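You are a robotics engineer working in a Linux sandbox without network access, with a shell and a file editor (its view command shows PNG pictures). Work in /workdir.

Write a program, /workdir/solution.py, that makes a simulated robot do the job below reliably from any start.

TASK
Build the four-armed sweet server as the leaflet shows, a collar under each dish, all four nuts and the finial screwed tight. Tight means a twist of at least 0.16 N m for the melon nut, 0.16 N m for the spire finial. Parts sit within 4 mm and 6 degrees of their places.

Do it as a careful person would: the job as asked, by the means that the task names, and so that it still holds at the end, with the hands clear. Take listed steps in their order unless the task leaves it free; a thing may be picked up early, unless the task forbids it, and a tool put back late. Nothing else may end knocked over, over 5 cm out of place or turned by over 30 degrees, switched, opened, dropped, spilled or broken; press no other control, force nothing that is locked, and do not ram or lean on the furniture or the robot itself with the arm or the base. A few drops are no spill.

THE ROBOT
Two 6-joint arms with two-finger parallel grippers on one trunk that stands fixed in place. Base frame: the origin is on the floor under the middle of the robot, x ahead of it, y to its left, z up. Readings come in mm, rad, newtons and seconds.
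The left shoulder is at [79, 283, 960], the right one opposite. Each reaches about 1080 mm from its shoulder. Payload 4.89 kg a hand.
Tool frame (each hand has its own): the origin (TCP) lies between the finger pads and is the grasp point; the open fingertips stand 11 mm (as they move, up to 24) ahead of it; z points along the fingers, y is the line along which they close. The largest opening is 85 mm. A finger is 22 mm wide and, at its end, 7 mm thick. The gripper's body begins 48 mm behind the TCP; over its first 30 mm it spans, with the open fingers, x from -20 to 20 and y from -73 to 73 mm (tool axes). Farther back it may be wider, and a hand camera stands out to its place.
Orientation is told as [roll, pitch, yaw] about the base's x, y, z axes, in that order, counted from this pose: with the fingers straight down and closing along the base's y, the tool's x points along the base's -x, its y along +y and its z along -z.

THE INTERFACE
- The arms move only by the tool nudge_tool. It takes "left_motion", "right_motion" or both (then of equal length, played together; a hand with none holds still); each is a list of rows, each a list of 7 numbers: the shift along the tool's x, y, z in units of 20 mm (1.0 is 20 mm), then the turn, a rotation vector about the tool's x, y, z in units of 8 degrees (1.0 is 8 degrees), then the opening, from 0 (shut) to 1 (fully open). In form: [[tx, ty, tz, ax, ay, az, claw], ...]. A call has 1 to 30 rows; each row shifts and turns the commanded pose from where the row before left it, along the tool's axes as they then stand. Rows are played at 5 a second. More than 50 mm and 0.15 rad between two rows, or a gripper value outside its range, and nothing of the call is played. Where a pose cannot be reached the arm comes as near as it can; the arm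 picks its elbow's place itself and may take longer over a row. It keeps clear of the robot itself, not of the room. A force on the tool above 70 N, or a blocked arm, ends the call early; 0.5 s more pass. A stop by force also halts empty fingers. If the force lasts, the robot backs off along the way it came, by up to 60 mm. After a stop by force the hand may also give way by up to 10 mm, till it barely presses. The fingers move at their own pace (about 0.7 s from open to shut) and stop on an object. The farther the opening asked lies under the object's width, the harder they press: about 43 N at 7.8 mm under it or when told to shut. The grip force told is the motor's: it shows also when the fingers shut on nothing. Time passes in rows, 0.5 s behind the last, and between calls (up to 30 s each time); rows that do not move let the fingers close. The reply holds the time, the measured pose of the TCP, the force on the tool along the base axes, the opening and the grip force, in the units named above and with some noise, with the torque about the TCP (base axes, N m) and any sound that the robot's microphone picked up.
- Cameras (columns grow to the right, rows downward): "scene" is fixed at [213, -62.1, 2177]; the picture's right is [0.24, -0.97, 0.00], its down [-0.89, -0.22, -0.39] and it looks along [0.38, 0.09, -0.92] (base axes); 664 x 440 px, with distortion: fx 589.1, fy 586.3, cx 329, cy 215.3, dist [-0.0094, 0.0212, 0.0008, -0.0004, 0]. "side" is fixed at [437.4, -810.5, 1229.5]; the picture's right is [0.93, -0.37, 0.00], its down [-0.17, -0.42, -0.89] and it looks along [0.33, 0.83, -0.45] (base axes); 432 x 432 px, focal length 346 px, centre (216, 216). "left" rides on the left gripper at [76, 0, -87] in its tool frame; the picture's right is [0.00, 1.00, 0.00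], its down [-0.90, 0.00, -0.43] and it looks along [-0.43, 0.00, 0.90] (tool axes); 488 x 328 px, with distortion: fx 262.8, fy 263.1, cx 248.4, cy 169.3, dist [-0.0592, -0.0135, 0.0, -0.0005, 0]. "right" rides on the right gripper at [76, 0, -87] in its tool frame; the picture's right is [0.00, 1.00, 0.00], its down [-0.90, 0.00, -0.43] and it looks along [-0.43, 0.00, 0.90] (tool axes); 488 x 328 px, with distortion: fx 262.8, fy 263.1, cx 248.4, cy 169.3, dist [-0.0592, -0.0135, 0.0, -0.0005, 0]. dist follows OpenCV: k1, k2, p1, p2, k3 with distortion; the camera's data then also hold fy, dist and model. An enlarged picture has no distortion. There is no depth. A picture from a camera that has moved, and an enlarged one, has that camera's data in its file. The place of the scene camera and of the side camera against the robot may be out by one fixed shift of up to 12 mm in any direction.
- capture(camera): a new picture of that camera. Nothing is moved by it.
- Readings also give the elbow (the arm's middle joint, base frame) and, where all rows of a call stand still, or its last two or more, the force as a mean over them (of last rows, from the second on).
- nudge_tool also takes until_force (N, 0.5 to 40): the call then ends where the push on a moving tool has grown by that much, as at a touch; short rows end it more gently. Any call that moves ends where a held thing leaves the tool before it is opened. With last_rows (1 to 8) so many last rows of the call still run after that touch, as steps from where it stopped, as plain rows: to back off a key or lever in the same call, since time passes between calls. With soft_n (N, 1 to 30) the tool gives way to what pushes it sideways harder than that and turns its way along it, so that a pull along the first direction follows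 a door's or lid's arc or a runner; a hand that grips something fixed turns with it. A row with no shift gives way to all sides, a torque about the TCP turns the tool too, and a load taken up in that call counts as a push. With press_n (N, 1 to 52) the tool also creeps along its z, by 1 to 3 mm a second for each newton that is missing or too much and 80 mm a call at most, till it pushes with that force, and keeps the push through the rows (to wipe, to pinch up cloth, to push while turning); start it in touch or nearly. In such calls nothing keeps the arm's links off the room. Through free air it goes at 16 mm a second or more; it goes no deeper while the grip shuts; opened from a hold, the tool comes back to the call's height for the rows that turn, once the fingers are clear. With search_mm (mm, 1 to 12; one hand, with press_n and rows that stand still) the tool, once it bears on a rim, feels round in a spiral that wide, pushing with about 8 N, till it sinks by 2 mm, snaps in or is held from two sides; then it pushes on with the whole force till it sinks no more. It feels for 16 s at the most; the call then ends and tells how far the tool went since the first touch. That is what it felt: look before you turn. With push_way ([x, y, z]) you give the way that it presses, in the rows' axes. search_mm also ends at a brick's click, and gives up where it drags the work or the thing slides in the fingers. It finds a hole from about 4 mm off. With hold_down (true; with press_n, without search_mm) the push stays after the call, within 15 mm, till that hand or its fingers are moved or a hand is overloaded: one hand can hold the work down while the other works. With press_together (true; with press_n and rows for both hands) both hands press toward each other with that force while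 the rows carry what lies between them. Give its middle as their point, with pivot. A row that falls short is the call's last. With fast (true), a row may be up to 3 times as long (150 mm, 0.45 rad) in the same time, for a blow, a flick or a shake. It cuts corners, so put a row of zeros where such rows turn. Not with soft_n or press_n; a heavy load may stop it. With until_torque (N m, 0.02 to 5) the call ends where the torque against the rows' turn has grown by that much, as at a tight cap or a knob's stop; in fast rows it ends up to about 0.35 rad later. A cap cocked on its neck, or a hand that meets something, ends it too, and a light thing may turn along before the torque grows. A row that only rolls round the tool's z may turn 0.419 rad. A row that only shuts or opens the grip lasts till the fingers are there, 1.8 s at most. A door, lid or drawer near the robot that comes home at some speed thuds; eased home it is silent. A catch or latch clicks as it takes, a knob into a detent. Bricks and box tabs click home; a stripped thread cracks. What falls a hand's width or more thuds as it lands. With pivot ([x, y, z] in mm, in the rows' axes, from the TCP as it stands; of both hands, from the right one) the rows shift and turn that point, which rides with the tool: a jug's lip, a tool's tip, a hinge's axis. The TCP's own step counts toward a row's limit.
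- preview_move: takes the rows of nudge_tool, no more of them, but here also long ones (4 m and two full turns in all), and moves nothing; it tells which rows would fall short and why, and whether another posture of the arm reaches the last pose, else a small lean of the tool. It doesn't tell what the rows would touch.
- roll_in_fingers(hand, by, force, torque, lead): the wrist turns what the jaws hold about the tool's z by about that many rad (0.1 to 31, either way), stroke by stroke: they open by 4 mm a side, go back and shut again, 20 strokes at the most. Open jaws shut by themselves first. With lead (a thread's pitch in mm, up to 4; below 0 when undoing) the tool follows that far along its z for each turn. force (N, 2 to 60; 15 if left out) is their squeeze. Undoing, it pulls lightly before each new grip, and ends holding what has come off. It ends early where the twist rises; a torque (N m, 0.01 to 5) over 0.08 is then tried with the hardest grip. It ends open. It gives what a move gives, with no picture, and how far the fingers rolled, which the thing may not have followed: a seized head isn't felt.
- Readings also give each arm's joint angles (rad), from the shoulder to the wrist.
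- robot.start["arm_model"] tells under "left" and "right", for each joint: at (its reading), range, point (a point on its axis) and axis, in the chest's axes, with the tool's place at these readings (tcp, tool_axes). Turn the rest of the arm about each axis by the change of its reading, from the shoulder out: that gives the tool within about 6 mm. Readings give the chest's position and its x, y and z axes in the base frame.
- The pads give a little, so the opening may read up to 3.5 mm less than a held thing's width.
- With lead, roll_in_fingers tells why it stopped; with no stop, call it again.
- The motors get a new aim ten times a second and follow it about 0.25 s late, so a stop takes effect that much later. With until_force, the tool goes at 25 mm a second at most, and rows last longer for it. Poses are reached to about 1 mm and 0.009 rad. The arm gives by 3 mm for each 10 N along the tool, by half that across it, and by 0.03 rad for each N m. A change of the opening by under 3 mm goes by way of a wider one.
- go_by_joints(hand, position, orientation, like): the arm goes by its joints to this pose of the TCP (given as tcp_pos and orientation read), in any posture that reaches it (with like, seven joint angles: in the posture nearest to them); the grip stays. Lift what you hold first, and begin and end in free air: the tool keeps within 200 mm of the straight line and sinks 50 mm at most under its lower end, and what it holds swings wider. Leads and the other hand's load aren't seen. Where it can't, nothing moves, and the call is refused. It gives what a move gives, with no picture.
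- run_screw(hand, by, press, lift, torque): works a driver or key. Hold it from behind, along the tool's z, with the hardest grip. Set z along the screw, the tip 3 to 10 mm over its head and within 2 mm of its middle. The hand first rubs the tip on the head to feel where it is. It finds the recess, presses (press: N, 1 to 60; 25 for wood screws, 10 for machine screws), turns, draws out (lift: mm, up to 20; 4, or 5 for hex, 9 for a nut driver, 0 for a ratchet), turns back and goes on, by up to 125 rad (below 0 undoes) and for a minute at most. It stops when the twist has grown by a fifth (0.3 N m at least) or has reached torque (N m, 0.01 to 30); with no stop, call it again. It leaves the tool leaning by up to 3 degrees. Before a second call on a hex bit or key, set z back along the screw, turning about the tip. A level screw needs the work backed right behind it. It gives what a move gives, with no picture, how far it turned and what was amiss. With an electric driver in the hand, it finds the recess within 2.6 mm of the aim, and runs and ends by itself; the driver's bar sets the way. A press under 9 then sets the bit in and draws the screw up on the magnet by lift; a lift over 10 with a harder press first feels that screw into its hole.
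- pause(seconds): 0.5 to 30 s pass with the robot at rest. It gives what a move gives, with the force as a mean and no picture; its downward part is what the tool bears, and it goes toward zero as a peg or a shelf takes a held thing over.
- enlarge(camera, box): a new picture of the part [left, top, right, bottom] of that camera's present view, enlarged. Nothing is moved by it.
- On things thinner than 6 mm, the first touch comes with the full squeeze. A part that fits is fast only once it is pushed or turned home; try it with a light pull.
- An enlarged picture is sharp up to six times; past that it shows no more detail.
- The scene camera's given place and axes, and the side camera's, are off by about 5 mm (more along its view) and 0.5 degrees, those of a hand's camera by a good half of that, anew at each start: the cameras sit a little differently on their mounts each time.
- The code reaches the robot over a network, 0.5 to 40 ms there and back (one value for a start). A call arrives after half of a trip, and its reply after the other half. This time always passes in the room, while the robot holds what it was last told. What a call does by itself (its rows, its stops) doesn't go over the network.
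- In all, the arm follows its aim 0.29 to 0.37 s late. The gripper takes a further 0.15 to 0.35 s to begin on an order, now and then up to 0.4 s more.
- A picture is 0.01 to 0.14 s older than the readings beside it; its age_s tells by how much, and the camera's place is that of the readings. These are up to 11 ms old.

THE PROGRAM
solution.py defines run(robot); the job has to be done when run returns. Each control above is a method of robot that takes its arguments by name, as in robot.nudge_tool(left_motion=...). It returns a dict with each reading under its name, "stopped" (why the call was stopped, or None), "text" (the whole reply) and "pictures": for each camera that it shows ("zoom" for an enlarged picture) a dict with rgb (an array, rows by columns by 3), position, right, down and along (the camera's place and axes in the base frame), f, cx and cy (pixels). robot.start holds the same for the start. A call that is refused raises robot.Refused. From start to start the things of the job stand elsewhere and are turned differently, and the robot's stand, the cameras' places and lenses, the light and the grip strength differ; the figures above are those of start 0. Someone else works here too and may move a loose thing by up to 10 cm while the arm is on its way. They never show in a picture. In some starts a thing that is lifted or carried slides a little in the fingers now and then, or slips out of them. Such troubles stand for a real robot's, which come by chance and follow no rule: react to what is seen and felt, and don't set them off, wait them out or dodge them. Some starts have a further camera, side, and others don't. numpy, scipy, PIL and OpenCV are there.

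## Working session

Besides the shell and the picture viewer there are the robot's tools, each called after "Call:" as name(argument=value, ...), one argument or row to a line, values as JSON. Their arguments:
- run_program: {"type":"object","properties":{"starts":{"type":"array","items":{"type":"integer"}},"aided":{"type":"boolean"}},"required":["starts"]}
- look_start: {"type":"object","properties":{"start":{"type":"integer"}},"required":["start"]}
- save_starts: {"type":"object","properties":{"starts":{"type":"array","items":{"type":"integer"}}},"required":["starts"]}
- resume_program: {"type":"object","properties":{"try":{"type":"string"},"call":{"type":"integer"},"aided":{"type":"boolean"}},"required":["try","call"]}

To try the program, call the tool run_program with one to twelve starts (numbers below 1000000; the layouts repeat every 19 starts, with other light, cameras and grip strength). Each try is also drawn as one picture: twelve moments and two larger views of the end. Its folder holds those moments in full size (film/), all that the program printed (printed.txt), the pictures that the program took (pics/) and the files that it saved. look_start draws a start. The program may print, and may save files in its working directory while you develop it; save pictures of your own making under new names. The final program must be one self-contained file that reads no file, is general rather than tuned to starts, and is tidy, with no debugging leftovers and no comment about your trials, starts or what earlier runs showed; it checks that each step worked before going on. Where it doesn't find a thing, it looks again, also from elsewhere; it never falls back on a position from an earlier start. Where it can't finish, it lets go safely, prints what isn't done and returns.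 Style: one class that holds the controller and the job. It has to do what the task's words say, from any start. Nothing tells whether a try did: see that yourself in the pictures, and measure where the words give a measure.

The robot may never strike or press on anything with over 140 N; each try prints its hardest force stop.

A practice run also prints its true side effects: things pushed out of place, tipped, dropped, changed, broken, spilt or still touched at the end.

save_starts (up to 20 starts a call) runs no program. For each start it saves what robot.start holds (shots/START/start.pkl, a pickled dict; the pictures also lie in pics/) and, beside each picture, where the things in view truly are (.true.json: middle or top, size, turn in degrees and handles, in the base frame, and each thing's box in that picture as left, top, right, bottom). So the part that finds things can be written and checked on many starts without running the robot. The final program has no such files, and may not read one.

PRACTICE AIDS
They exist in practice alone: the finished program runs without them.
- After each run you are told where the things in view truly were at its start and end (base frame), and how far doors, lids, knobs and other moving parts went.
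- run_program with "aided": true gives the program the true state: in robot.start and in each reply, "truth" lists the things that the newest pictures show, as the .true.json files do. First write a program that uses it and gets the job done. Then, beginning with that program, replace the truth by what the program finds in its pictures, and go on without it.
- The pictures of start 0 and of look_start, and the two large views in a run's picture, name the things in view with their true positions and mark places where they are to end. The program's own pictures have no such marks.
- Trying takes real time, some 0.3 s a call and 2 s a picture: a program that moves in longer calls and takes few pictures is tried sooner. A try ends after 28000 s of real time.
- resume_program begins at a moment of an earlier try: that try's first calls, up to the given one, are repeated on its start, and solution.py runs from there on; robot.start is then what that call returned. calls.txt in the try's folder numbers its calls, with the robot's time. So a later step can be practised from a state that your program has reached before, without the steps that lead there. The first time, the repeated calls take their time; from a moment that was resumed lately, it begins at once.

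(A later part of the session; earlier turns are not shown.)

Call:
run_program(
  starts=[23,44,47,53],
)

```text
start 23: the program ran to its end; ended at 1672 s after 1161 calls; force stops 0; side effects: none; picture: runs/036_start23/film.png
truly, at the start (base frame, mm): sweet server base middle [756.0, 11.0, 825.0], turned -74.0 degrees; scroll arm middle [926.0, -258.0, 764.0], turned -61.0 degrees; leaf collar middle [650.0, 460.0, 745.0], turned 117.0 degrees; small sweet dish middle [859.0, 250.0, 750.0], turned -139.0 degrees; scroll arm middle [665.0, -170.0, 764.0], turned 100.0 degrees; leaf collar middle [911.0, 405.0, 745.0], turned 71.0 degrees; small sweet dish middle [757.0, 392.0, 750.0], turned 152.0 degrees; scroll arm middle [874.0, -343.0, 766.0], turned 0.0 degrees; leaf collar middle [910.0, 153.0, 745.0], turned -88.0 degrees; small sweet dish middle [679.0, 243.0, 750.0], turned 139.0 degrees; scroll arm middle [1036.0, -477.0, 764.0], turned -19.0 degrees; leaf collar middle [617.0, -7.0, 745.0], turned -77.0 degrees; small sweet dish middle [1078.0, 375.0, 750.0], turned 89.0 degrees; flanged column middle [961.0, -86.0, 777.0], turned -1.0 degrees; leaf collar middle [747.0, -107.0, 745.0], turned 23.0 degrees; large sweet dish middle [702.0, -393.0, 750.0], turned -88.0 degrees
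truly, at the end (base frame, mm): sweet server base middle [716.0, 36.0, 825.0], turned -95.0 degrees; scroll arm middle [711.0, -35.0, 808.0], turned -95.0 degrees; leaf collar middle [716.0, 36.0, 895.0], turned 88.0 degrees; small sweet dish middle [601.0, 46.0, 832.0], turned -153.0 degrees; scroll arm middle [645.0, 42.0, 808.0], turned 175.0 degrees; leaf collar middle [831.0, 27.0, 817.0], turned 27.0 degrees; small sweet dish middle [706.0, -80.0, 832.0], turned 107.0 degrees; scroll arm middle [722.0, 107.0, 808.0], turned 85.0 degrees; leaf collar middle [725.0, 152.0, 817.0], turned -84.0 degrees; small sweet dish middle [726.0, 153.0, 832.0], turned 124.0 degrees; scroll arm middle [787.0, 30.0, 808.0], turned -5.0 degrees; leaf collar middle [601.0, 45.0, 817.0], turned -129.0 degrees; small sweet dish middle [833.0, 27.0, 832.0], turned 12.0 degrees; flanged column middle [716.0, 36.0, 852.0], turned 8.0 degrees; leaf collar middle [707.0, -79.0, 817.0], turned 22.0 degrees; large sweet dish middle [716.0, 37.0, 910.0], turned -43.0 degrees
#892 Setback: the finial won't go onto its stud
#981 Setback: the finial won't go onto its stud
#1070 Setback: the finial won't go onto its stud
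#1161 The sweet server is built.
wall 3028

start 44: the program ran to its end; ended at 1708 s after 1141 calls; force stops 0; side effects: none; picture: runs/036_start44/film.png
truly, at the start (base frame, mm): sweet server base middle [867.0, 60.0, 825.0], turned 63.0 degrees; scroll arm middle [1001.0, -170.0, 764.0], turned 1.0 degrees; leaf collar middle [676.0, 226.0, 745.0], turned -171.0 degrees; small sweet dish middle [849.0, 312.0, 750.0], turned 26.0 degrees; scroll arm middle [1003.0, -270.0, 764.0], turned -174.0 degrees; leaf collar middle [966.0, 377.0, 745.0], turned -168.0 degrees; small sweet dish middle [797.0, 503.0, 750.0], turned 144.0 degrees; scroll arm middle [1005.0, -71.0, 764.0], turned 73.0 degrees; leaf collar middle [739.0, 366.0, 745.0], turned 16.0 degrees; small sweet dish middle [693.0, 132.0, 750.0], turned 4.0 degrees; scroll arm middle [928.0, -414.0, 749.0], turned -76.0 degrees; leaf collar middle [682.0, 309.0, 745.0], turned -119.0 degrees; small sweet dish middle [969.0, 505.0, 750.0], turned -51.0 degrees; flanged column middle [678.0, -223.0, 777.0], turned -93.0 degrees; leaf collar middle [845.0, 194.0, 745.0], turned 171.0 degrees; large sweet dish middle [728.0, -351.0, 750.0], turned 60.0 degrees
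truly, at the end (base frame, mm): sweet server base middle [715.0, 101.0, 825.0], turned 29.0 degrees; scroll arm middle [681.0, 164.0, 808.0], turned 119.0 degrees; leaf collar middle [614.0, 46.0, 817.0], turned 113.0 degrees; small sweet dish middle [817.0, 157.0, 832.0], turned 10.0 degrees; scroll arm middle [652.0, 68.0, 808.0], turned -151.0 degrees; leaf collar middle [715.0, 101.0, 895.0], turned 177.0 degrees; small sweet dish middle [770.0, -1.0, 832.0], turned 115.0 degrees; scroll arm middle [749.0, 39.0, 808.0], turned -61.0 degrees; leaf collar middle [659.0, 203.0, 817.0], turned 5.0 degrees; small sweet dish middle [613.0, 46.0, 832.0], turned 17.0 degrees; scroll arm middle [777.0, 135.0, 808.0], turned 29.0 degrees; leaf collar middle [770.0, 0.0, 817.0], turned -133.0 degrees; small sweet dish middle [659.0, 204.0, 832.0], turned -81.0 degrees; flanged column middle [715.0, 101.0, 852.0], turned -64.0 degrees; leaf collar middle [817.0, 157.0, 817.0], turned 110.0 degrees; large sweet dish middle [715.0, 101.0, 910.0], turned 90.0 degrees
#1050 Setback: the finial won't go onto its stud
#1141 The sweet server is built.
wall 2800

start 47: the program ran to its end; ended at 2337 s after 1618 calls; force stops 0; side effects: none; picture: runs/036_start47/film.png
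truly, at the start (base frame, mm): sweet server base middle [804.0, -65.0, 825.0], turned 59.0 degrees; scroll arm middle [874.0, -333.0, 766.0], turned 0.0 degrees; leaf collar middle [669.0, 260.0, 745.0], turned 99.0 degrees; small sweet dish middle [789.0, 193.0, 750.0], turned -93.0 degrees; scroll arm middle [874.0, -388.0, 766.0], turned 0.0 degrees; leaf collar middle [818.0, 103.0, 745.0], turned 165.0 degrees; small sweet dish middle [761.0, 313.0, 750.0], turned -3.0 degrees; scroll arm middle [1041.0, -476.0, 764.0], turned 171.0 degrees; leaf collar middle [912.0, 215.0, 745.0], turned -169.0 degrees; small sweet dish middle [662.0, 102.0, 750.0], turned -91.0 degrees; scroll arm middle [924.0, -569.0, 764.0], turned -40.0 degrees; leaf collar middle [1031.0, 61.0, 745.0], turned -112.0 degrees; small sweet dish middle [941.0, 353.0, 750.0], turned 91.0 degrees; flanged column middle [944.0, -218.0, 777.0], turned 70.0 degrees; leaf collar middle [926.0, -48.0, 745.0], turned -88.0 degrees; large sweet dish middle [693.0, -560.0, 750.0], turned 140.0 degrees
truly, at the end (base frame, mm): sweet server base middle [661.0, -55.0, 825.0], turned 41.0 degrees; scroll arm middle [707.0, -109.0, 808.0], turned -49.0 degrees; leaf collar middle [749.0, 20.0, 817.0], turned 85.0 degrees; small sweet dish middle [584.0, 34.0, 832.0], turned -110.0 degrees; scroll arm middle [715.0, -8.0, 808.0], turned 41.0 degrees; leaf collar middle [585.0, 34.0, 817.0], turned 149.0 degrees; small sweet dish middle [749.0, 20.0, 832.0], turned -35.0 degrees; scroll arm middle [614.0, -1.0, 808.0], turned 131.0 degrees; leaf collar middle [736.0, -142.0, 817.0], turned 178.0 degrees; small sweet dish middle [572.0, -130.0, 832.0], turned -105.0 degrees; scroll arm middle [606.0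, -101.0, 808.0], turned -139.0 degrees; leaf collar middle [660.0, -55.0, 895.0], turned -127.0 degrees; small sweet dish middle [736.0, -142.0, 832.0], turned 47.0 degrees; flanged column middle [661.0, -54.0, 852.0], turned 83.0 degrees; leaf collar middle [572.0, -129.0, 817.0], turned -99.0 degrees; large sweet dish middle [660.0, -54.0, 910.0], turned -175.0 degrees
#120 Setback: the right arm was stopped: stopped (right hand): the held thing left the tool; the commanded pose is now the measured one
#167 Not found: arm
#276 Setback: the arm doesn't sit in the fingers as it should
#331 Not found: finial
#364 Setback: the arm isn't between the fingers
#814 Setback: the nut sits askew in the fingers
#984 Setback: the nut sits askew in the fingers
#1027 Setback: the nut sits askew in the fingers
#1070 Setback: the nut sits askew in the fingers
#1177 Setback: the nut sits askew in the fingers
#1220 Setback: the nut sits askew in the fingers
#1263 Setback: the nut sits askew in the fingers
#1306 Setback: the nut sits askew in the fingers
#1462 Setback: no finial can be brought to the server
#1484 Setback: no finial can be brought to the server
#1506 Setback: no finial can be brought to the server
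#1528 Setback: no finial can be brought to the server
#1550 Setback: no finial can be brought to the server
#1572 Setback: no finial can be brought to the server
#1594 Setback: no finial is in sight
#1616 Setback: no finial can be brought to the server
#1618 Not done, still to be mounted: 1 x finial
wall 4721

start 53: the program ran to its end; ended at 800 s after 482 calls; force stops 0; side effects: none; picture: runs/036_start53/film.png
truly, at the start (base frame, mm): sweet server base middle [912.0, -131.0, 825.0], turned -86.0 degrees; scroll arm middle [1007.0, -538.0, 764.0], turned 19.0 degrees; leaf collar middle [596.0, 33.0, 745.0], turned -174.0 degrees; small sweet dish middle [695.0, 47.0, 750.0], turned 41.0 degrees; scroll arm middle [880.0, -517.0, 749.0], turned 98.0 degrees; leaf collar middle [764.0, -91.0, 745.0], turned -75.0 degrees; small sweet dish middle [728.0, 257.0, 750.0], turned 70.0 degrees; scroll arm middle [904.0, -321.0, 764.0], turned 99.0 degrees; leaf collar middle [601.0, 206.0, 745.0], turned 5.0 degrees; small sweet dish middle [672.0, -129.0, 750.0], turned -13.0 degrees; scroll arm middle [936.0, -696.0, 764.0], turned 69.0 degrees; leaf collar middle [731.0, -300.0, 745.0], turned 2.0 degrees; small sweet dish middle [894.0, 254.0, 750.0], turned 11.0 degrees; flanged column middle [675.0, -489.0, 777.0], turned -136.0 degrees; leaf collar middle [789.0, -308.0, 745.0], turned 43.0 degrees; large sweet dish middle [710.0, -700.0, 750.0], turned 177.0 degrees
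truly, at the end (base frame, mm): sweet server base middle [749.0, 19.0, 825.0], turned -75.0 degrees; scroll arm middle [731.0, 87.0, 808.0], turned 105.0 degrees; leaf collar middle [596.0, 33.0, 745.0], turned -174.0 degrees; small sweet dish middle [641.0, -257.0, 750.0], turned 10.0 degrees; scroll arm middle [767.0, -50.0, 808.0], turned -75.0 degrees; leaf collar middle [738.0, -209.0, 745.0], turned -93.0 degrees; small sweet dish middle [728.0, 257.0, 750.0], turned 70.0 degrees; scroll arm middle [680.0, 0.0, 808.0], turned -165.0 degrees; leaf collar middle [601.0, 206.0, 745.0], turned 5.0 degrees; small sweet dish middle [733.0, -150.0, 750.0], turned -4.0 degrees; scroll arm middle [936.0, -696.0, 764.0], turned 69.0 degrees; leaf collar middle [731.0, -300.0, 745.0], turned 2.0 degrees; small sweet dish middle [894.0, 254.0, 750.0], turned 11.0 degrees; flanged column middle [675.0, -489.0, 777.0], turned -136.0 degrees; leaf collar middle [789.0, -308.0, 745.0], turned 43.0 degrees; large sweet dish middle [710.0, -700.0, 750.0], turned 177.0 degrees
#336 Setback: no arm can be brought to the server
#354 Setback: no arm can be brought to the server
#370 Setback: no arm can be brought to the server
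#386 Setback: no arm can be brought to the server
#402 Setback: no arm can be brought to the server
#418 Setback: no arm can be brought to the server
#434 Setback: no arm can be brought to the server
#450 Setback: no arm can be brought to the server
#466 Setback: no arm can be brought to the server
#482 Setback: no arm can be brought to the server
#482 Not done, still to be mounted: 1 x arm, 1 x column, 4 x collar, 4 x small dish, 4 x nut, 1 x collar, 1 x large dish, 1 x finial
wall 1315
```

```bash
cd /workdir; cat /tmp/find.txt /tmp/ly.txt; grep -n "twist\|left\|sunk\|seat" runs/036_start23/log.txt | grep '!!' | tail -120 | cut -c1-150
```

```text
0 21s [ 573. -899.  839.] 22 off [8.68 2.16] max 1.9 bas1.73 lar1.62 sma1.55 rac1.58 col1.93 arm1.91 col1.89 fin1.84 nut1.83
1 16s [ 562. -899.  839.] 22 off [-3.29 11.27] max 5.1 bas1.84 lar1.44 sma1.34 rac1.69 col1.95 arm1.81 col1.89 fin1.52 nut1.85
2 17s [ 553. -899.  839.] 22 off [-13.89   3.14] max 5.4 bas1.69 lar1.56 sma1.41 rac1.56 col1.94 arm1.83 col1.91 fin1.93 nut1.84
3 23s [ 611. -899.  839.] 22 off [-5.39 -2.81] max 1.4 bas1.77 lar1.45 sma1.35 rac1.60 col1.87 arm1.84 col1.80 fin1.75 nut1.80
4 20s [ 573. -899.  839.] 22 off [6.26 5.92] max 2.4 bas1.71 lar1.47 sma1.60 rac1.54 col1.94 arm1.70 col1.89 fin1.81 nut1.83
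5 34s [ 564. -899.  839.] 22 off [-2.93  7.01] max 2.8 bas1.70 lar1.41 sma1.59 rac1.60 col1.81 arm1.89 col1.90 fin1.94 nut1.84
6 29s [ 609. -899.  839.] 22 off [-8.39 -4.63] max 6.9 bas1.62 lar1.49 sma1.47 rac1.58 col1.90 arm1.66 col1.91 fin1.84 nut1.88
7 15s [ 587. -899.  839.] 22 off [14.03 -9.22] max 6.1 bas1.58 lar1.50 sma1.39 rac1.70 col1.94 arm1.94 col1.90 fin1.94 nut1.75
8 16s [ 617. -899.  839.] 22 off [-4.17  1.62] max 5.6 bas1.75 lar1.42 sma1.62 rac1.65 col1.89 arm1.88 col1.86 fin1.51 nut1.77
9 15s [ 575. -899.  839.] 22 off [5.8  1.18] max 2.0 bas1.85 lar1.33 sma1.44 rac1.46 col1.97 arm1.77 col1.86 fin1.40 nut1.83
10 22s [ 573. -899.  839.] 22 off [  7.22 -15.74] max 5.8 bas1.72 lar1.50 sma1.55 rac1.57 col1.93 arm1.73 col1.92 fin1.89 nut1.85
11 21s [ 572. -899.  839.] 22 off [0.48 0.41] max 6.8 bas1.81 lar1.39 sma1.59 rac1.43 col1.91 arm1.86 col1.84 fin1.43 nut1.84
12 18s [ 570. -899.  839.] 22 off [ 1.05 -9.19] max 3.4 bas1.76 lar1.46 sma1.42 rac1.69 col1.91 arm1.81 col1.85 fin1.50 nut1.84
13 20s [ 567. -899.  839.] 22 off [-0.64 -2.36] max 1.5 bas1.84 lar1.43 sma1.54 rac1.67 col1.83 arm1.85 col1.90 fin1.84 nut1.80
14 20s [ 567. -899.  839.] 22 off [-3.64 -4.84] max 4.9 bas1.64 lar1.42 sma1.53 rac1.59 col1.90 arm1.52 col1.88 fin1.79 nut1.62
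15 16s [ 568. -899.  839.] 22 off [1.39 6.3 ] max 3.3 bas1.73 lar1.43 sma1.47 rac1.68 col1.91 arm1.71 col1.94 fin1.44 nut1.75
16 15s [ 560. -899.  839.] 22 off [-8.02 -1.  ] max 5.6 bas1.64 lar1.60 sma1.33 rac1.64 col1.88 arm1.88 col1.89 fin1.49 nut1.79
17 19s [ 563. -899.  839.] 22 off [-2.93  1.6 ] max 2.7 bas1.67 lar1.41 sma1.58 rac1.56 col1.79 arm1.37 col1.91 fin1.78 nut1.70
18 19s [ 576. -899.  839.] 22 off [ 7.83 -1.81] max 1.2 bas1.86 lar1.44 sma1.32 rac1.60 col1.66 arm1.68 col1.61 fin1.85 nut1.76
3 FAIL cpu620 >slide >armR30 >columR46 !!mount:no nut can be brought to the server !!mount:no nut can be brought to the server !!mount:no nut can be brought to the server !!mount:no nut can be brought to the server
120:!! seat arm 0.9 [ 0.09 -0.02 -0.1 ] 1.9
159:!! seat arm 0.93 [-0.34 -0.16 -0.22] 1.7
205:!! seat arm 0.89 [0.   0.82 0.69] 1.6
257:!! seat arm 0.91 [ 0.06 -0.09  1.26] 1.9
288:!! seat column 0.82 [0.93 0.86 0.3 ] 0.6
316:!! seat collar 0.95 [-0.14  0.01  0.26] 1.6
346:!! seat collar 0.96 [-0.36  0.45 -0.08] 0.8
377:!! seat collar 0.95 [-0.38 -0.35 -0.15] 1.5
408:!! seat collar 0.97 [-0.37  0.9   0.15] 2.0
435:!! seat small dish 0.77 [-0.06 -0.8  -1.22] 2.6
465:!! seat small dish 0.82 [ 0.2  -0.29 -1.59] 0.3
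492:!! seat small dish 0.85 [-0.47 -0.52 -0.72] 1.6
522:!! seat small dish 0.87 [-0.24 -0.07  0.23] 1.5
546:!! sunk 3.5 7.33 [-1.3  0.1 -1.1] 8.9 [ -0.48  -0.07 -29.83]
548:!! sunk 5.5 6.43 [-2.1 -0.4  3.4] 8.9 [ -0.48  -0.07 -29.83]
580:!! left 0.7523939121123173 -1.7218162934731915
586:!! twist 2.63 [0.09, -0.07, 0.21] 40.6
588:!! twist 2.46 [0.0, 0.02, 0.1] 40.7
590:!! twist 2.29 [0.04, -0.01, 0.15] 40.9
592:!! twist 2.12 [0.07, -0.08, 0.24] 40.6
597:!! seat nut 0.94 [-0.69 -0.68  0.59] 0.9
618:!! sunk 3.5 7.44 [-0.1  2.5 -1.4] 8.9 [ -0.63  -0.04 -30.21]
620:!! sunk 5.5 6.84 [1.2 1.8 1.2] 8.9 [ -0.63  -0.04 -30.21]
652:!! left 0.7523939121123173 -2.0256623567077394
658:!! twist 2.63 [0.18, 0.03, 0.16] 40.9
660:!! twist 2.46 [0.11, 0.02, 0.14] 40.7
662:!! twist 2.29 [0.02, 0.03, 0.28] 41.0
667:!! seat nut 0.92 [ 1.17  0.96 -0.11] 1.2
692:!! sunk 3.5 7.0 [-1.  -0.4 -0.7] 8.9 [ -0.28   0.04 -30.73]
729:!! left -0.13887376920229655 -1.4806485989893727
735:!! twist 2.63 [-0.07, -0.01, -0.05] 41.0
737:!! twist 2.46 [-0.1, -0.09, 0.11] 40.7
739:!! twist 2.29 [-0.01, -0.08, 0.17] 40.8
741:!! twist 2.12 [-0.16, -0.09, 0.22] 40.6
746:!! seat nut 0.93 [-0.69  0.3  -0.83] 2.0
788:!! sunk 3.5 7.62 [-0.5  0.1 -0.9] 8.9 [ -0.5   -0.23 -29.66]
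790:!! sunk 5.5 6.52 [ 1.7 -0.8  3.2] 8.9 [ -0.5   -0.23 -29.66]
822:!! left 0.7523939121123173 -2.0179877262125063
828:!! twist 2.63 [-0.1, 0.02, 0.18] 40.8
830:!! twist 2.46 [-0.07, 0.15, 0.17] 41.1
832:!! twist 2.29 [-0.16, 0.11, 0.24] 41.6
837:!! seat nut 0.91 [ 0.13 -0.49  0.09] 0.7
868:!! seat collar 0.92 [-0.39 -0.22  0.03] 0.4
897:!! seat large dish 0.83 [-0.25  0.47 -0.71] 0.1
919:!! sunk 3.5 8.4 [ 0.1 -0.8 -0.9] 9.7 [ -0.48  -0.13 -30.83]
921:!! sunk 5.5 7.4 [1.4 0.4 2.2] 9.7 [ -0.48  -0.13 -30.83]
923:!! sunk 7 7.4 [1.9 2.1 3.7] 9.7 [ -0.48  -0.13 -30.83]
927:!! sunk 3.5 7.5 [-3.   1.  -1.4] 9.7 [ -0.48  -0.13 -30.83]
929:!! sunk 5.5 7.5 [-3.1  1.9  1.3] 9.7 [ -0.48  -0.13 -30.83]
931:!! sunk 7 7.5 [-3.7  1.6  4.8] 9.7 [ -0.48  -0.13 -30.83]
938:!! sunk 3.5 7.7 [-0.4 -2.  -0.3] 9.7 [ -0.48  -0.13 -30.83]
940:!! sunk 5.5 7.7 [-3.4 -2.3  2.1] 9.7 [ -0.48  -0.13 -30.83]
942:!! sunk 7 7.7 [-4.2 -3.5  5.5] 9.7 [ -0.48  -0.13 -30.83]
949:!! sunk 3.5 8.2 [ 1.2 -0.5 -1.1] 9.7 [ -0.48  -0.13 -30.83]
951:!! sunk 5.5 8.2 [ 0.7 -2.4  3. ] 9.7 [ -0.48  -0.13 -30.83]
953:!! sunk 7 8.2 [ 0.8 -2.7  5.2] 9.7 [ -0.48  -0.13 -30.83]
960:!! sunk 3.5 8.7 [ 1.7  1.  -2. ] 9.7 [ -0.48  -0.13 -30.83]
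962:!! sunk 5.5 8.6 [1.2 2.1 2.8] 9.7 [ -0.48  -0.13 -30.83]
964:!! sunk 7 8.6 [1.4 2.9 5.2] 9.7 [ -0.48  -0.13 -30.83]
971:!! sunk 3.5 8.8 [ 3.3  3.1 -0.2] 9.7 [ -0.48  -0.13 -30.83]
973:!! sunk 5.5 8.8 [-0.6  3.2  3.7] 9.7 [ -0.48  -0.13 -30.83]
975:!! sunk 7 8.8 [-0.8  3.1  7. ] 9.7 [ -0.48  -0.13 -30.83]
982:!! sunk 3.5 8.9 [-2.4  2.2 -0.1] 9.7 [ -0.48  -0.13 -30.83]
984:!! sunk 5.5 8.9 [-2.8  1.2  3.5] 9.7 [ -0.48  -0.13 -30.83]
986:!! sunk 7 8.8 [-4.7  0.3  7.2] 9.7 [ -0.48  -0.13 -30.83]
1023:!! sunk 3.5 8.27 [-0.3 -0.7 -0.5] 9.7 [ -0.27  -0.1  -30.64]
1025:!! sunk 5.5 7.57 [-0.5 -0.2  2.2] 9.7 [ -0.27  -0.1  -30.64]
1027:!! sunk 7 7.57 [-0.1 -0.9  3.9] 9.7 [ -0.27  -0.1  -30.64]
1034:!! sunk 3.5 7.77 [-2.6 -2.2 -1.4] 9.7 [ -0.27  -0.1  -30.64]
1036:!! sunk 5.5 7.77 [-1.7 -2.5  3.1] 9.7 [ -0.27  -0.1  -30.64]
1038:!! sunk 7 7.77 [-3.5 -2.4  5.3] 9.7 [ -0.27  -0.1  -30.64]
1043:!! sunk 3.5 7.97 [-1.5 -3.1 -0.6] 9.7 [ -0.27  -0.1  -30.64]
1045:!! sunk 5.5 7.97 [-0.5 -3.5  2.1] 9.7 [ -0.27  -0.1  -30.64]
1047:!! sunk 7 7.97 [-1.6 -4.6  6.5] 9.7 [ -0.27  -0.1  -30.64]
1054:!! sunk 3.5 8.47 [-2.7 -3.8 -0.1] 9.7 [ -0.27  -0.1  -30.64]
1056:!! sunk 5.5 8.47 [-1.  -4.1  3.2] 9.7 [ -0.27  -0.1  -30.64]
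1058:!! sunk 7 8.47 [-1.1 -4.2  4.8] 9.7 [ -0.27  -0.1  -30.64]
1062:!! sunk 3.5 8.67 [ 3.8 -0.4  0. ] 9.7 [ -0.27  -0.1  -30.64]
1064:!! sunk 5.5 8.67 [ 2.5 -1.2  3.7] 9.7 [ -0.27  -0.1  -30.64]
1066:!! sunk 7 8.67 [ 1.3 -2.5  6.5] 9.7 [ -0.27  -0.1  -30.64]
1070:!! sunk 3.5 8.67 [-0.5  3.5  0.9] 9.7 [ -0.27  -0.1  -30.64]
1072:!! sunk 5.5 8.67 [1.4 1.4 2.8] 9.7 [ -0.27  -0.1  -30.64]
1074:!! sunk 7 8.67 [0.9 0.3 6.6] 9.7 [ -0.27  -0.1  -30.64]
1081:!! sunk 3.5 8.57 [-3.4  1.2  0.3] 9.7 [ -0.27  -0.1  -30.64]
1083:!! sunk 5.5 8.57 [-2.4  1.3  4.1] 9.7 [ -0.27  -0.1  -30.64]
1085:!! sunk 7 8.57 [-2.9  1.8  5.6] 9.7 [ -0.27  -0.1  -30.64]
1123:!! sunk 3.5 8.37 [ 0.6 -0.3 -1.9] 9.7 [ -0.08  -0.16 -30.73]
1125:!! sunk 5.5 7.17 [ 1.9 -0.3  1.2] 9.7 [ -0.08  -0.16 -30.73]
1127:!! sunk 7 7.17 [3.1 1.5 3.4] 9.7 [ -0.08  -0.16 -30.73]
1131:!! sunk 3.5 7.87 [-0.6 -0.1 -1.6] 9.7 [ -0.08  -0.16 -30.73]
1133:!! sunk 5.5 7.27 [-1.9 -1.5  1.1] 9.7 [ -0.08  -0.16 -30.73]
1135:!! sunk 7 7.27 [-0.2  0.   3.2] 9.7 [ -0.08  -0.16 -30.73]
1142:!! sunk 3.5 8.47 [-0.7 -1.5 -0.3] 9.7 [ -0.08  -0.16 -30.73]
1144:!! sunk 5.5 7.37 [-1.7 -2.7  2.4] 9.7 [ -0.08  -0.16 -30.73]
1146:!! sunk 7 7.37 [-3.5 -3.5  3. ] 9.7 [ -0.08  -0.16 -30.73]
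1153:!! sunk 3.5 8.87 [ 0.9 -0.6 -0.6] 9.7 [ -0.08  -0.16 -30.73]
1155:!! sunk 5.5 8.07 [ 2.7 -2.4  0.7] 9.7 [ -0.08  -0.16 -30.73]
1157:!! sunk 7 8.07 [ 1.2 -3.4  5.5] 9.7 [ -0.08  -0.16 -30.73]
1161:!! sunk 3.5 8.97 [ 0.6 -0.1  0.7] 9.7 [ -0.08  -0.16 -30.73]
1163:!! sunk 5.5 8.87 [ 0.2 -1.   4.2] 9.7 [ -0.08  -0.16 -30.73]
1165:!! sunk 7 8.87 [ 0.  -0.7  7.6] 9.7 [ -0.08  -0.16 -30.73]
1169:!! sunk 3.5 8.27 [ 1.3  2.1 -0.7] 9.7 [ -0.08  -0.16 -30.73]
1171:!! sunk 5.5 8.27 [1.8 2.  2.2] 9.7 [ -0.08  -0.16 -30.73]
1173:!! sunk 7 8.27 [1.8 1.4 4.1] 9.7 [ -0.08  -0.16 -30.73]
1180:!! sunk 3.5 8.57 [-1.9  2.  -0.7] 9.7 [ -0.08  -0.16 -30.73]
1182:!! sunk 5.5 8.57 [-2.5  1.7  3.1] 9.7 [ -0.08  -0.16 -30.73]
1184:!! sunk 7 8.57 [-4.   1.7  4.7] 9.7 [ -0.08  -0.16 -30.73]
1221:!! sunk 3.5 8.02 [-0.2  0.  -1. ] 9.7 [ -0.31  -0.11 -30.58]
1223:!! sunk 5.5 7.02 [ 1.  -0.9  0. ] 9.7 [ -0.31  -0.11 -30.58]
1255:!! left 0.7523939121123173 -1.3772911051614047
1261:!! twist 2.63 [0.0, 0.02, 0.06] 41.0
1263:!! twist 2.46 [0.01, -0.01, 0.19] 40.5
1265:!! twist 2.29 [-0.03, -0.05, 0.29] 41.4
1270:!! seat finial 0.91 [ 0.79 -0.19  1.8 ] 0.3
```

View /workdir/runs/036_start23/film.png

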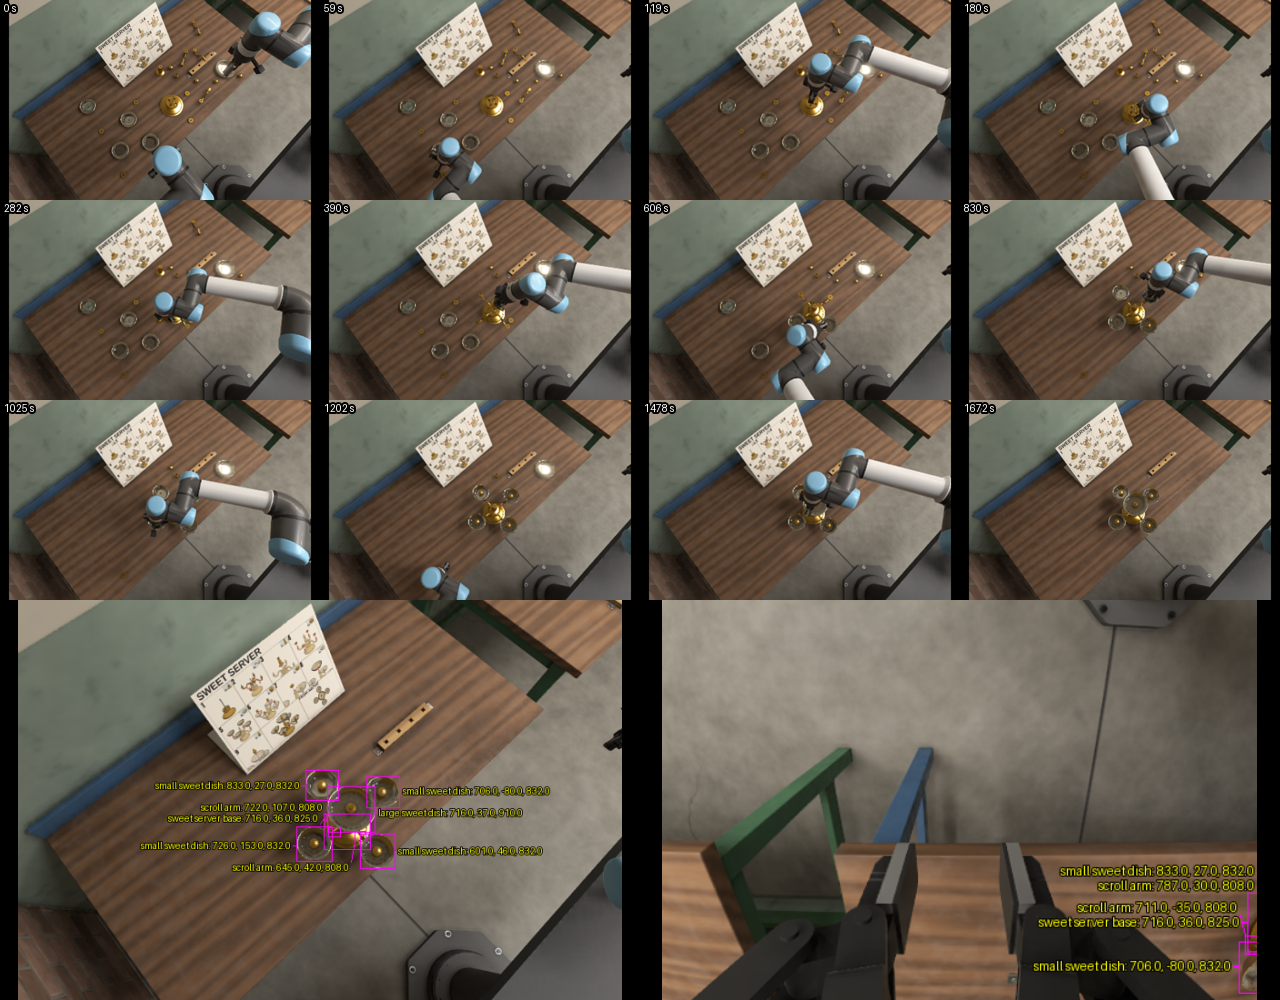

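```bash
cd /workdir; grep -v "^  #\|^== " runs/036_start47/log.txt | grep -v "twist\|sunk\|home" | cut -c1-130 | awk 'NR>20' | head -150; grep -h "\['" runs/036_start*/log.txt | sed 's/.*\[\x27/[/' | sort | uniq -c
```

```text
  fit21 #88 attempt base 0.88 d [ 0.8  -0.71 -0.32] w [-0.   0.  59.1]
  fit22 #93 attempt base 0.90 d [-0.44 -0.11  0.98] w [-0. -0.  1.]
  fit23 #99 attempt base 0.89 d [-0.82  1.08  0.71] w [-0.  -0.  -0.7]
  fit24 #104 attempt arm 0.94 d [-0.41 -0.17  1.04] w [ 0.4  1.1 -0.3]
  fit25 #116 measure_post base 0.80 d [ 0.58 -0.45 -0.49] w [-0.2 -0.2 -2.1]
  fit26 #117 measure_grip arm 0.65 d [-1.08 -0.25 -1.23] w [-0.6 -2.  -1.2]
act>mount>insert>thread_on>settle>go>
!! Setback: the right arm was stopped: stopped (right hand): the held thing left the tool; the commanded pose is now the measured 
!! Not found: arm
  fit27 #172 attempt base 0.82 d [0.14 0.05 0.07] w [-0.  -0.  40.8]
  fit28 #177 attempt arm 0.91 d [ 0.54 -0.15  0.82] w [ 0.4  2.1 -0.8]
  fit29 #189 measure_post base 0.72 d [-0.11  0.05  0.34] w [-0.2 -0.2 -0.3]
  fit30 #190 measure_grip arm 0.86 d [-0.46  0.06 -0.26] w [-0.8 -1.1  0.1]
  fit31 #236 measure_post base 0.73 d [ 0.22 -0.1  -0.05] w [-0.1 -0.1 -0. ]
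  fit32 #237 measure_grip arm 0.73 d [-1.66  0.02 -0.31] w [ 0.5  4.2 -0.3]
  fit33 #249 measure_grip arm 0.51 d [-2.16 -0.81 -0.12] w [-0.3  0.7 -0.8]
  fit34 #252 measure_grip arm 0.40 d [-0.34  2.55 -0.17] w [0.6 1.  1.8]
  fit35 #255 measure_grip arm 0.42 d [1.88 0.96 0.24] w [2.  1.  3.2]
  fit36 #263 measure_post base 0.71 d [-0.15  0.08  0.15] w [-0.  0.  0.]
  fit37 #264 measure_grip arm 0.41 d [ 0.51 -2.   -0.53] w [-0.4  2.6 -1.8]
  fit38 #273 measure_grip arm 0.31 d [-2.02 -1.42 -0.53] w [-2.5  2.5 -3. ]
  fit39 #276 measure_grip arm 0.24 d [-1.57 -2.31 -0.33] w [ 0.6 -0.4 -0.9]
!! Setback: the arm doesn't sit in the fingers as it should
!! Not found: finial
  fit40 #336 attempt base 0.82 d [ 0.01 -0.06  0.02] w [-0.   0.  40.7]
  fit41 #339 attempt nut 0.46 d [3.53 0.48 0.  ] w [-0. -0. -0.]
  fit42 #339 attempt finial 0.44 d [ 3.31  0.49 -0.03] w [-0. -0. -0.]
  fit43 #339 attempt nut 0.37 d [ 6.17  1.31 -0.04] w [   1.4   -2.  -109.3]
  fit44 #339 attempt finial 0.42 d [  7.05 -11.96   0.11] w [ 3.  -0.2 -8.6]
  fit45 #348 measure_grip nut 0.68 d [5.82 1.77 0.61] w [ 0.3 -5.3  0.1]
  fit46 #354 attempt nut 0.43 d [-0.53  0.14 -0.03] w [ 0. -0. -0.]
  fit47 #359 attempt arm 0.39 d [-1.36  5.33 -0.  ] w [ 0.6 -0.3  1. ]
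act>mount>take>check_grip>
!! Setback: the arm isn't between the fingers
  fit48 #388 attempt base 0.86 d [ 0.27 -0.11  0.25] w [-0.  -0.  40.8]
  fit49 #393 attempt arm 0.96 d [ 1.4  -1.52 -0.84] w [ 0.   0.9 -0.2]
  fit50 #405 measure_post base 0.76 d [-0.24 -0.15  0.51] w [-0.2 -0.1 -0.3]
  fit51 #406 measure_grip arm 0.80 d [ 0.64  0.25 -0.63] w [ 0.  -0.8 -0.4]
  fit52 #430 measure_grip arm 0.79 d [ 0.14  0.06 -0.29] w [-0.   0.5 -0.3]
  fit53 #433 check_seat arm 0.88 d [ 0.71  0.75 -0.67] w [-0.6  1.3 -0.4]
!! seat arm 0.88 [0.06 0.84 0.53] 1.5
** arm on 0 right #433 wall 753
  fit54 #436 attempt arm 0.92 d [ 0.4  -1.38 -0.4 ] w [-0.6 -0.6 -0.5]
  fit55 #446 measure_post base 0.79 d [-0.14  0.72 -0.57] w [-0.1  0.1 -0.1]
  fit56 #447 measure_grip arm 0.87 d [ 0.48  0.19 -0.59] w [-0.8 -0.3  0.4]
  fit57 #464 measure_grip arm 0.88 d [ 0.28 -0.25 -0.08] w [ 0.9 -0.8 -0.4]
  fit58 #467 check_seat arm 0.88 d [-0.34 -0.78 -1.69] w [ 1.8 -0.8  0.1]
!! seat arm 0.88 [-0.14 -0.15 -0.14] 1.8
** arm on 2 right #467 wall 809
  fit59 #470 attempt arm 0.87 d [ 0.52 -1.41 -1.32] w [-0.8  0.4 -0. ]
  fit60 #480 measure_post base 0.78 d [-0.17 -0.13  0.32] w [ 0.1  0.2 -0.1]
  fit61 #481 measure_grip arm 0.80 d [ 0.23 -0.82 -0.13] w [ 1.3 -0.2 -0.9]
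  fit62 #493 measure_grip arm 0.89 d [ 0.14 -0.62  1.2 ] w [-0.7 -0.8 -0.3]
  fit63 #496 check_seat arm 0.84 d [ 0.16  0.38 -1.06] w [-1.2 -0.5  0.3]
!! seat arm 0.84 [ 0.49  0.15 -0.01] 1.5
** arm on 1 right #496 wall 852
  fit64 #501 attempt arm 0.88 d [ 0.75  0.78 -3.48] w [-0.3  1.   0.7]
  fit65 #508 measure_grip arm 0.84 d [-0.15  0.    0.19] w [-0.1 -0.  -0.4]
  fit66 #514 attempt arm 0.85 d [ 0.18  0.03 -1.68] w [-0.6  0.4 -0. ]
  fit67 #519 attempt arm 0.90 d [-0.36 -0.31  0.73] w [ 0.5 -0.1  0.2]
  fit68 #530 measure_post base 0.69 d [ 1.06 -0.46  0.06] w [ 0.3 -0.1 -0. ]
  fit69 #531 measure_grip arm 0.93 d [-0.01 -0.1  -0.07] w [ 0.1  0.3 -0.1]
  fit70 #540 measure_grip arm 0.88 d [0.18 0.41 0.11] w [ 0.1 -0.6  0.5]
  fit71 #543 check_seat arm 0.88 d [ 0.14 -0.25 -0.81] w [ 0.5  0.8 -0.2]
!! seat arm 0.88 [ 0.01  0.   -0.06] 1.1
** arm on 3 right #543 wall 936
  fit72 #546 attempt column 0.99 d [ 0.73 -4.13  0.37] w [-0.  0. -0.]
  fit73 #558 measure_post base 0.75 d [-1.12  0.53 -0.42] w [-0.3 -0.1  0. ]
  fit74 #559 measure_grip column 0.95 d [ 0.38  0.2  -0.49] w [-0.1  0.5  0.6]
  fit75 #573 check_seat column 0.85 d [0.49 0.33 1.18] w [-0.3  0.1  0. ]
!! seat column 0.85 [0.44 0.19 1.18] 0.3
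** column on 4 right #573 wall 987
  fit76 #578 attempt collar 0.96 d [ 0.41 -0.64  0.18] w [ 0.  0. -0.]
  fit77 #588 measure_post arm 0.99 d [-0.99  1.29 -0.79] w [-0.8 -0.6  0.3]
  fit78 #589 measure_grip collar 0.94 d [-0.27  0.45  0.34] w [ 0.7  0.  -0.1]
  fit79 #600 check_seat collar 0.94 d [ 0.03  0.43 -0.29] w [-1.1 -0.8  0.1]
!! seat collar 0.94 [ 0.09  0.36 -0.29] 1.3
** collar on 1 left #600 wall 1039
  fit80 #605 attempt collar 0.96 d [ 0.21 -0.77 -0.  ] w [-0.  0.  0.]
  fit81 #615 measure_post arm 0.98 d [-1.16 -1.62 -1.55] w [ 1.  -0.8  0.6]
  fit82 #616 measure_grip collar 0.88 d [-0.21  0.75  0.1 ] w [ 0.6 -1.4 -0.3]
  fit83 #627 check_seat collar 0.90 d [ 0.36 -0.03  0.91] w [-0.1 -0.5  0. ]
!! seat collar 0.9 [ 0.4  -0.04  0.91] 0.5
** collar on 2 right #627 wall 1088
  fit84 #632 attempt collar 0.94 d [0.12 0.08 0.13] w [-0.  0.  0.]
  fit85 #642 measure_post arm 0.99 d [ 1.56  1.5  -1.28] w [-0.3  1.3  0.4]
  fit86 #643 measure_grip collar 0.92 d [-0.06 -0.56 -0.12] w [-0.6  0.2 -0.1]
  fit87 #654 check_seat collar 0.97 d [ 0.32 -0.38 -0.49] w [-0.9  1.4  0. ]
!! seat collar 0.97 [ 0.22 -0.44 -0.49] 1.7
** collar on 0 left #654 wall 1132
  fit88 #657 attempt collar 0.98 d [ 0.33 -0.9   0.23] w [ 0. -0. -0.]
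  fit89 #667 measure_post arm 0.97 d [ 0.52 -0.85 -0.92] w [ 0.7  0.8 -0.2]
  fit90 #668 measure_grip collar 0.94 d [-0.27  0.08 -0.25] w [-0.1  0.1  0. ]
  fit91 #682 check_seat collar 0.95 d [-0.05 -0.01 -0.22] w [ 0.7  1.1 -0.1]
!! seat collar 0.95 [-0.13  0.04 -0.22] 1.3
** collar on 3 left #682 wall 1174
  fit92 #687 attempt small dish 0.80 d [-0.03  0.49  0.29] w [-0. -0. -0.]
  fit93 #697 measure_post collar 0.97 d [ 0.82 -0.11  0.3 ] w [ 0.7 -0.1 -0. ]
  fit94 #698 measure_grip small dish 0.87 d [0.6  0.15 0.06] w [ 2.5 -0.1  0. ]
  fit95 #711 check_seat small dish 0.77 d [-0.32 -0.48 -1.47] w [-0.3  0.  -0.1]
!! seat small dish 0.77 [-0.33 -0.51 -1.47] 0.3
** small dish on 2 right #711 wall 1234
  fit96 #716 attempt small dish 0.82 d [-0.37 -0.41 -0.1 ] w [ 0.  0. -0.]
  fit97 #726 measure_post collar 0.92 d [-0.48  0.73 -0.06] w [-0.8 -0.8  0. ]
  fit98 #727 measure_grip small dish 0.72 d [ 0.51 -1.19  0.21] w [-2.1 -0.8 -0.3]
  fit99 #740 check_seat small dish 0.65 d [ 0.14 -0.96 -0.52] w [-0.7 -0.2 -0.1]
!! seat small dish 0.65 [ 0.16 -1.05 -0.52] 0.7
** small dish on 1 left #740 wall 1284
  fit100 #743 attempt small dish 0.76 d [ 0.09 -0.38  0.73] w [-0. -0. -0.]
  fit101 #753 measure_post collar 0.96 d [ 0.44 -0.09  0.03] w [-1.   1.1 -0. ]
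  fit102 #754 measure_grip small dish 0.80 d [ 0.08 -0.37 -0.39] w [ 2.8  0.1 -0.6]
  fit103 #767 check_seat small dish 0.87 d [-0.1   0.47  0.43] w [-1.1  1.4 -0.1]
!! seat small dish 0.87 [-0.28  0.32  0.43] 1.8
** small dish on 0 left #767 wall 1330
  fit104 #770 attempt small dish 0.84 d [ 0.31 -0.33 -0.01] w [ 0. -0.  0.]
  fit105 #780 measure_post collar 0.99 d [-0.1  -0.02  0.05] w [1.  0.8 0. ]
  fit106 #781 measure_grip small dish 0.75 d [-0.04 -0.93 -0.5 ] w [-2.2 -0.1 -0.8]
  fit107 #794 check_seat small dish 0.80 d [-0.06 -0.29 -0.18] w [1.  0.6 0.3]
!! seat small dish 0.8 [-0.14 -0.16 -0.18] 1.2
** small dish on 3 left #794 wall 1376
  fit108 #799 attempt nut 0.81 d [-0.05  0.27 -0.1 ] w [-0. -0.  0.]
  fit109 #799 attempt finial 0.37 d [ 0.79  1.82 -0.03] w [-0. -0.  0.]
  fit110 #811 measure_post small dish 0.89 d [-0.87 -0.49 -0.14] w [-2.1 -0.4 -0. ]
  fit111 #812 measure_grip nut 0.96 d [ 0.52 -0.08 -0.4 ] w [-0.7 -8.9 -0.2]
act>mount>screw_on>start_thread>
!! Setback: the nut sits askew in the fingers
  fit112 #844 attempt nut 0.86 d [ 0.19  0.32 -0.03] w [-0.  0. -0.]
  fit113 #844 attempt finial 0.39 d [-1.66 -0.02 -0.03] w [0. 0. 0.]
  fit114 #854 measure_post small dish 0.90 d [-0.9   0.63  0.1 ] w [ 1.1 -0.3 -0. ]
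  fit115 #855 measure_grip nut 0.95 d [-0.66  0.27  0.91] w [-0.9  1.6 -0.1]
!! left 0.7523939121123173 -1.943489375474578
  fit116 #905 check_seat nut 0.89 d [-0.61 -0.47  0.09] w [ 0.9 -0.3 -0. ]
!! seat nut 0.89 [-0.55 -0.26  0.09] 1.0
** nut on 2 right #905 wall 1712
  fit117 #908 attempt nut 0.86 d [ 0.13 -1.66 -0.01] w [ 0.  0. -0.]
  fit118 #908 attempt finial 0.38 d [-1.17 -0.51 -0.07] w [-0.  0.  0.]
  fit119 #918 measure_post small dish 0.91 d [-0.41 -0.27 -0.05] w [0.9 1.4 0. ]
  fit120 #919 measure_grip nut 0.93 d [0.21 0.81 0.24] w [-0.6  2.3  0.1]
!! left 0.7523939121123173 -1.5652766806216076
  fit121 #966 check_seat nut 0.91 d [ 0.6   0.06 -0.05] w [ 1.   1.1 -0. ]
!! seat nut 0.91 [ 0.35  0.28 -0.04] 1.5
** nut on 3 right #966 wall 1972
  fit122 #969 attempt nut 0.85 d [ 0.09 -3.62 -0.05] w [-0.  0. -0.]
  fit123 #969 attempt finial 0.37 d [-0.68 -5.26 -0.06] w [ 0. -0. -0.]
  fit124 #981 measure_post small dish 0.85 d [0.28 0.66 0.14] w [-1.9  1.5  0. ]
  fit125 #982 measure_grip nut 0.90 d [ 0.82 -0.02 -0.85] w [-0.6 -8.9 -0.2]
act>mount>screw_on>start_thread>
!! Setback: the nut sits askew in the fingers
  fit126 #1014 attempt nut 0.90 d [ 0.23 -2.03  0.04] w [-0.  0.  0.]
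  fit127 #1014 attempt finial 0.39 d [-0.94 -0.77 -0.05] w [-0. -0.  0.]
```

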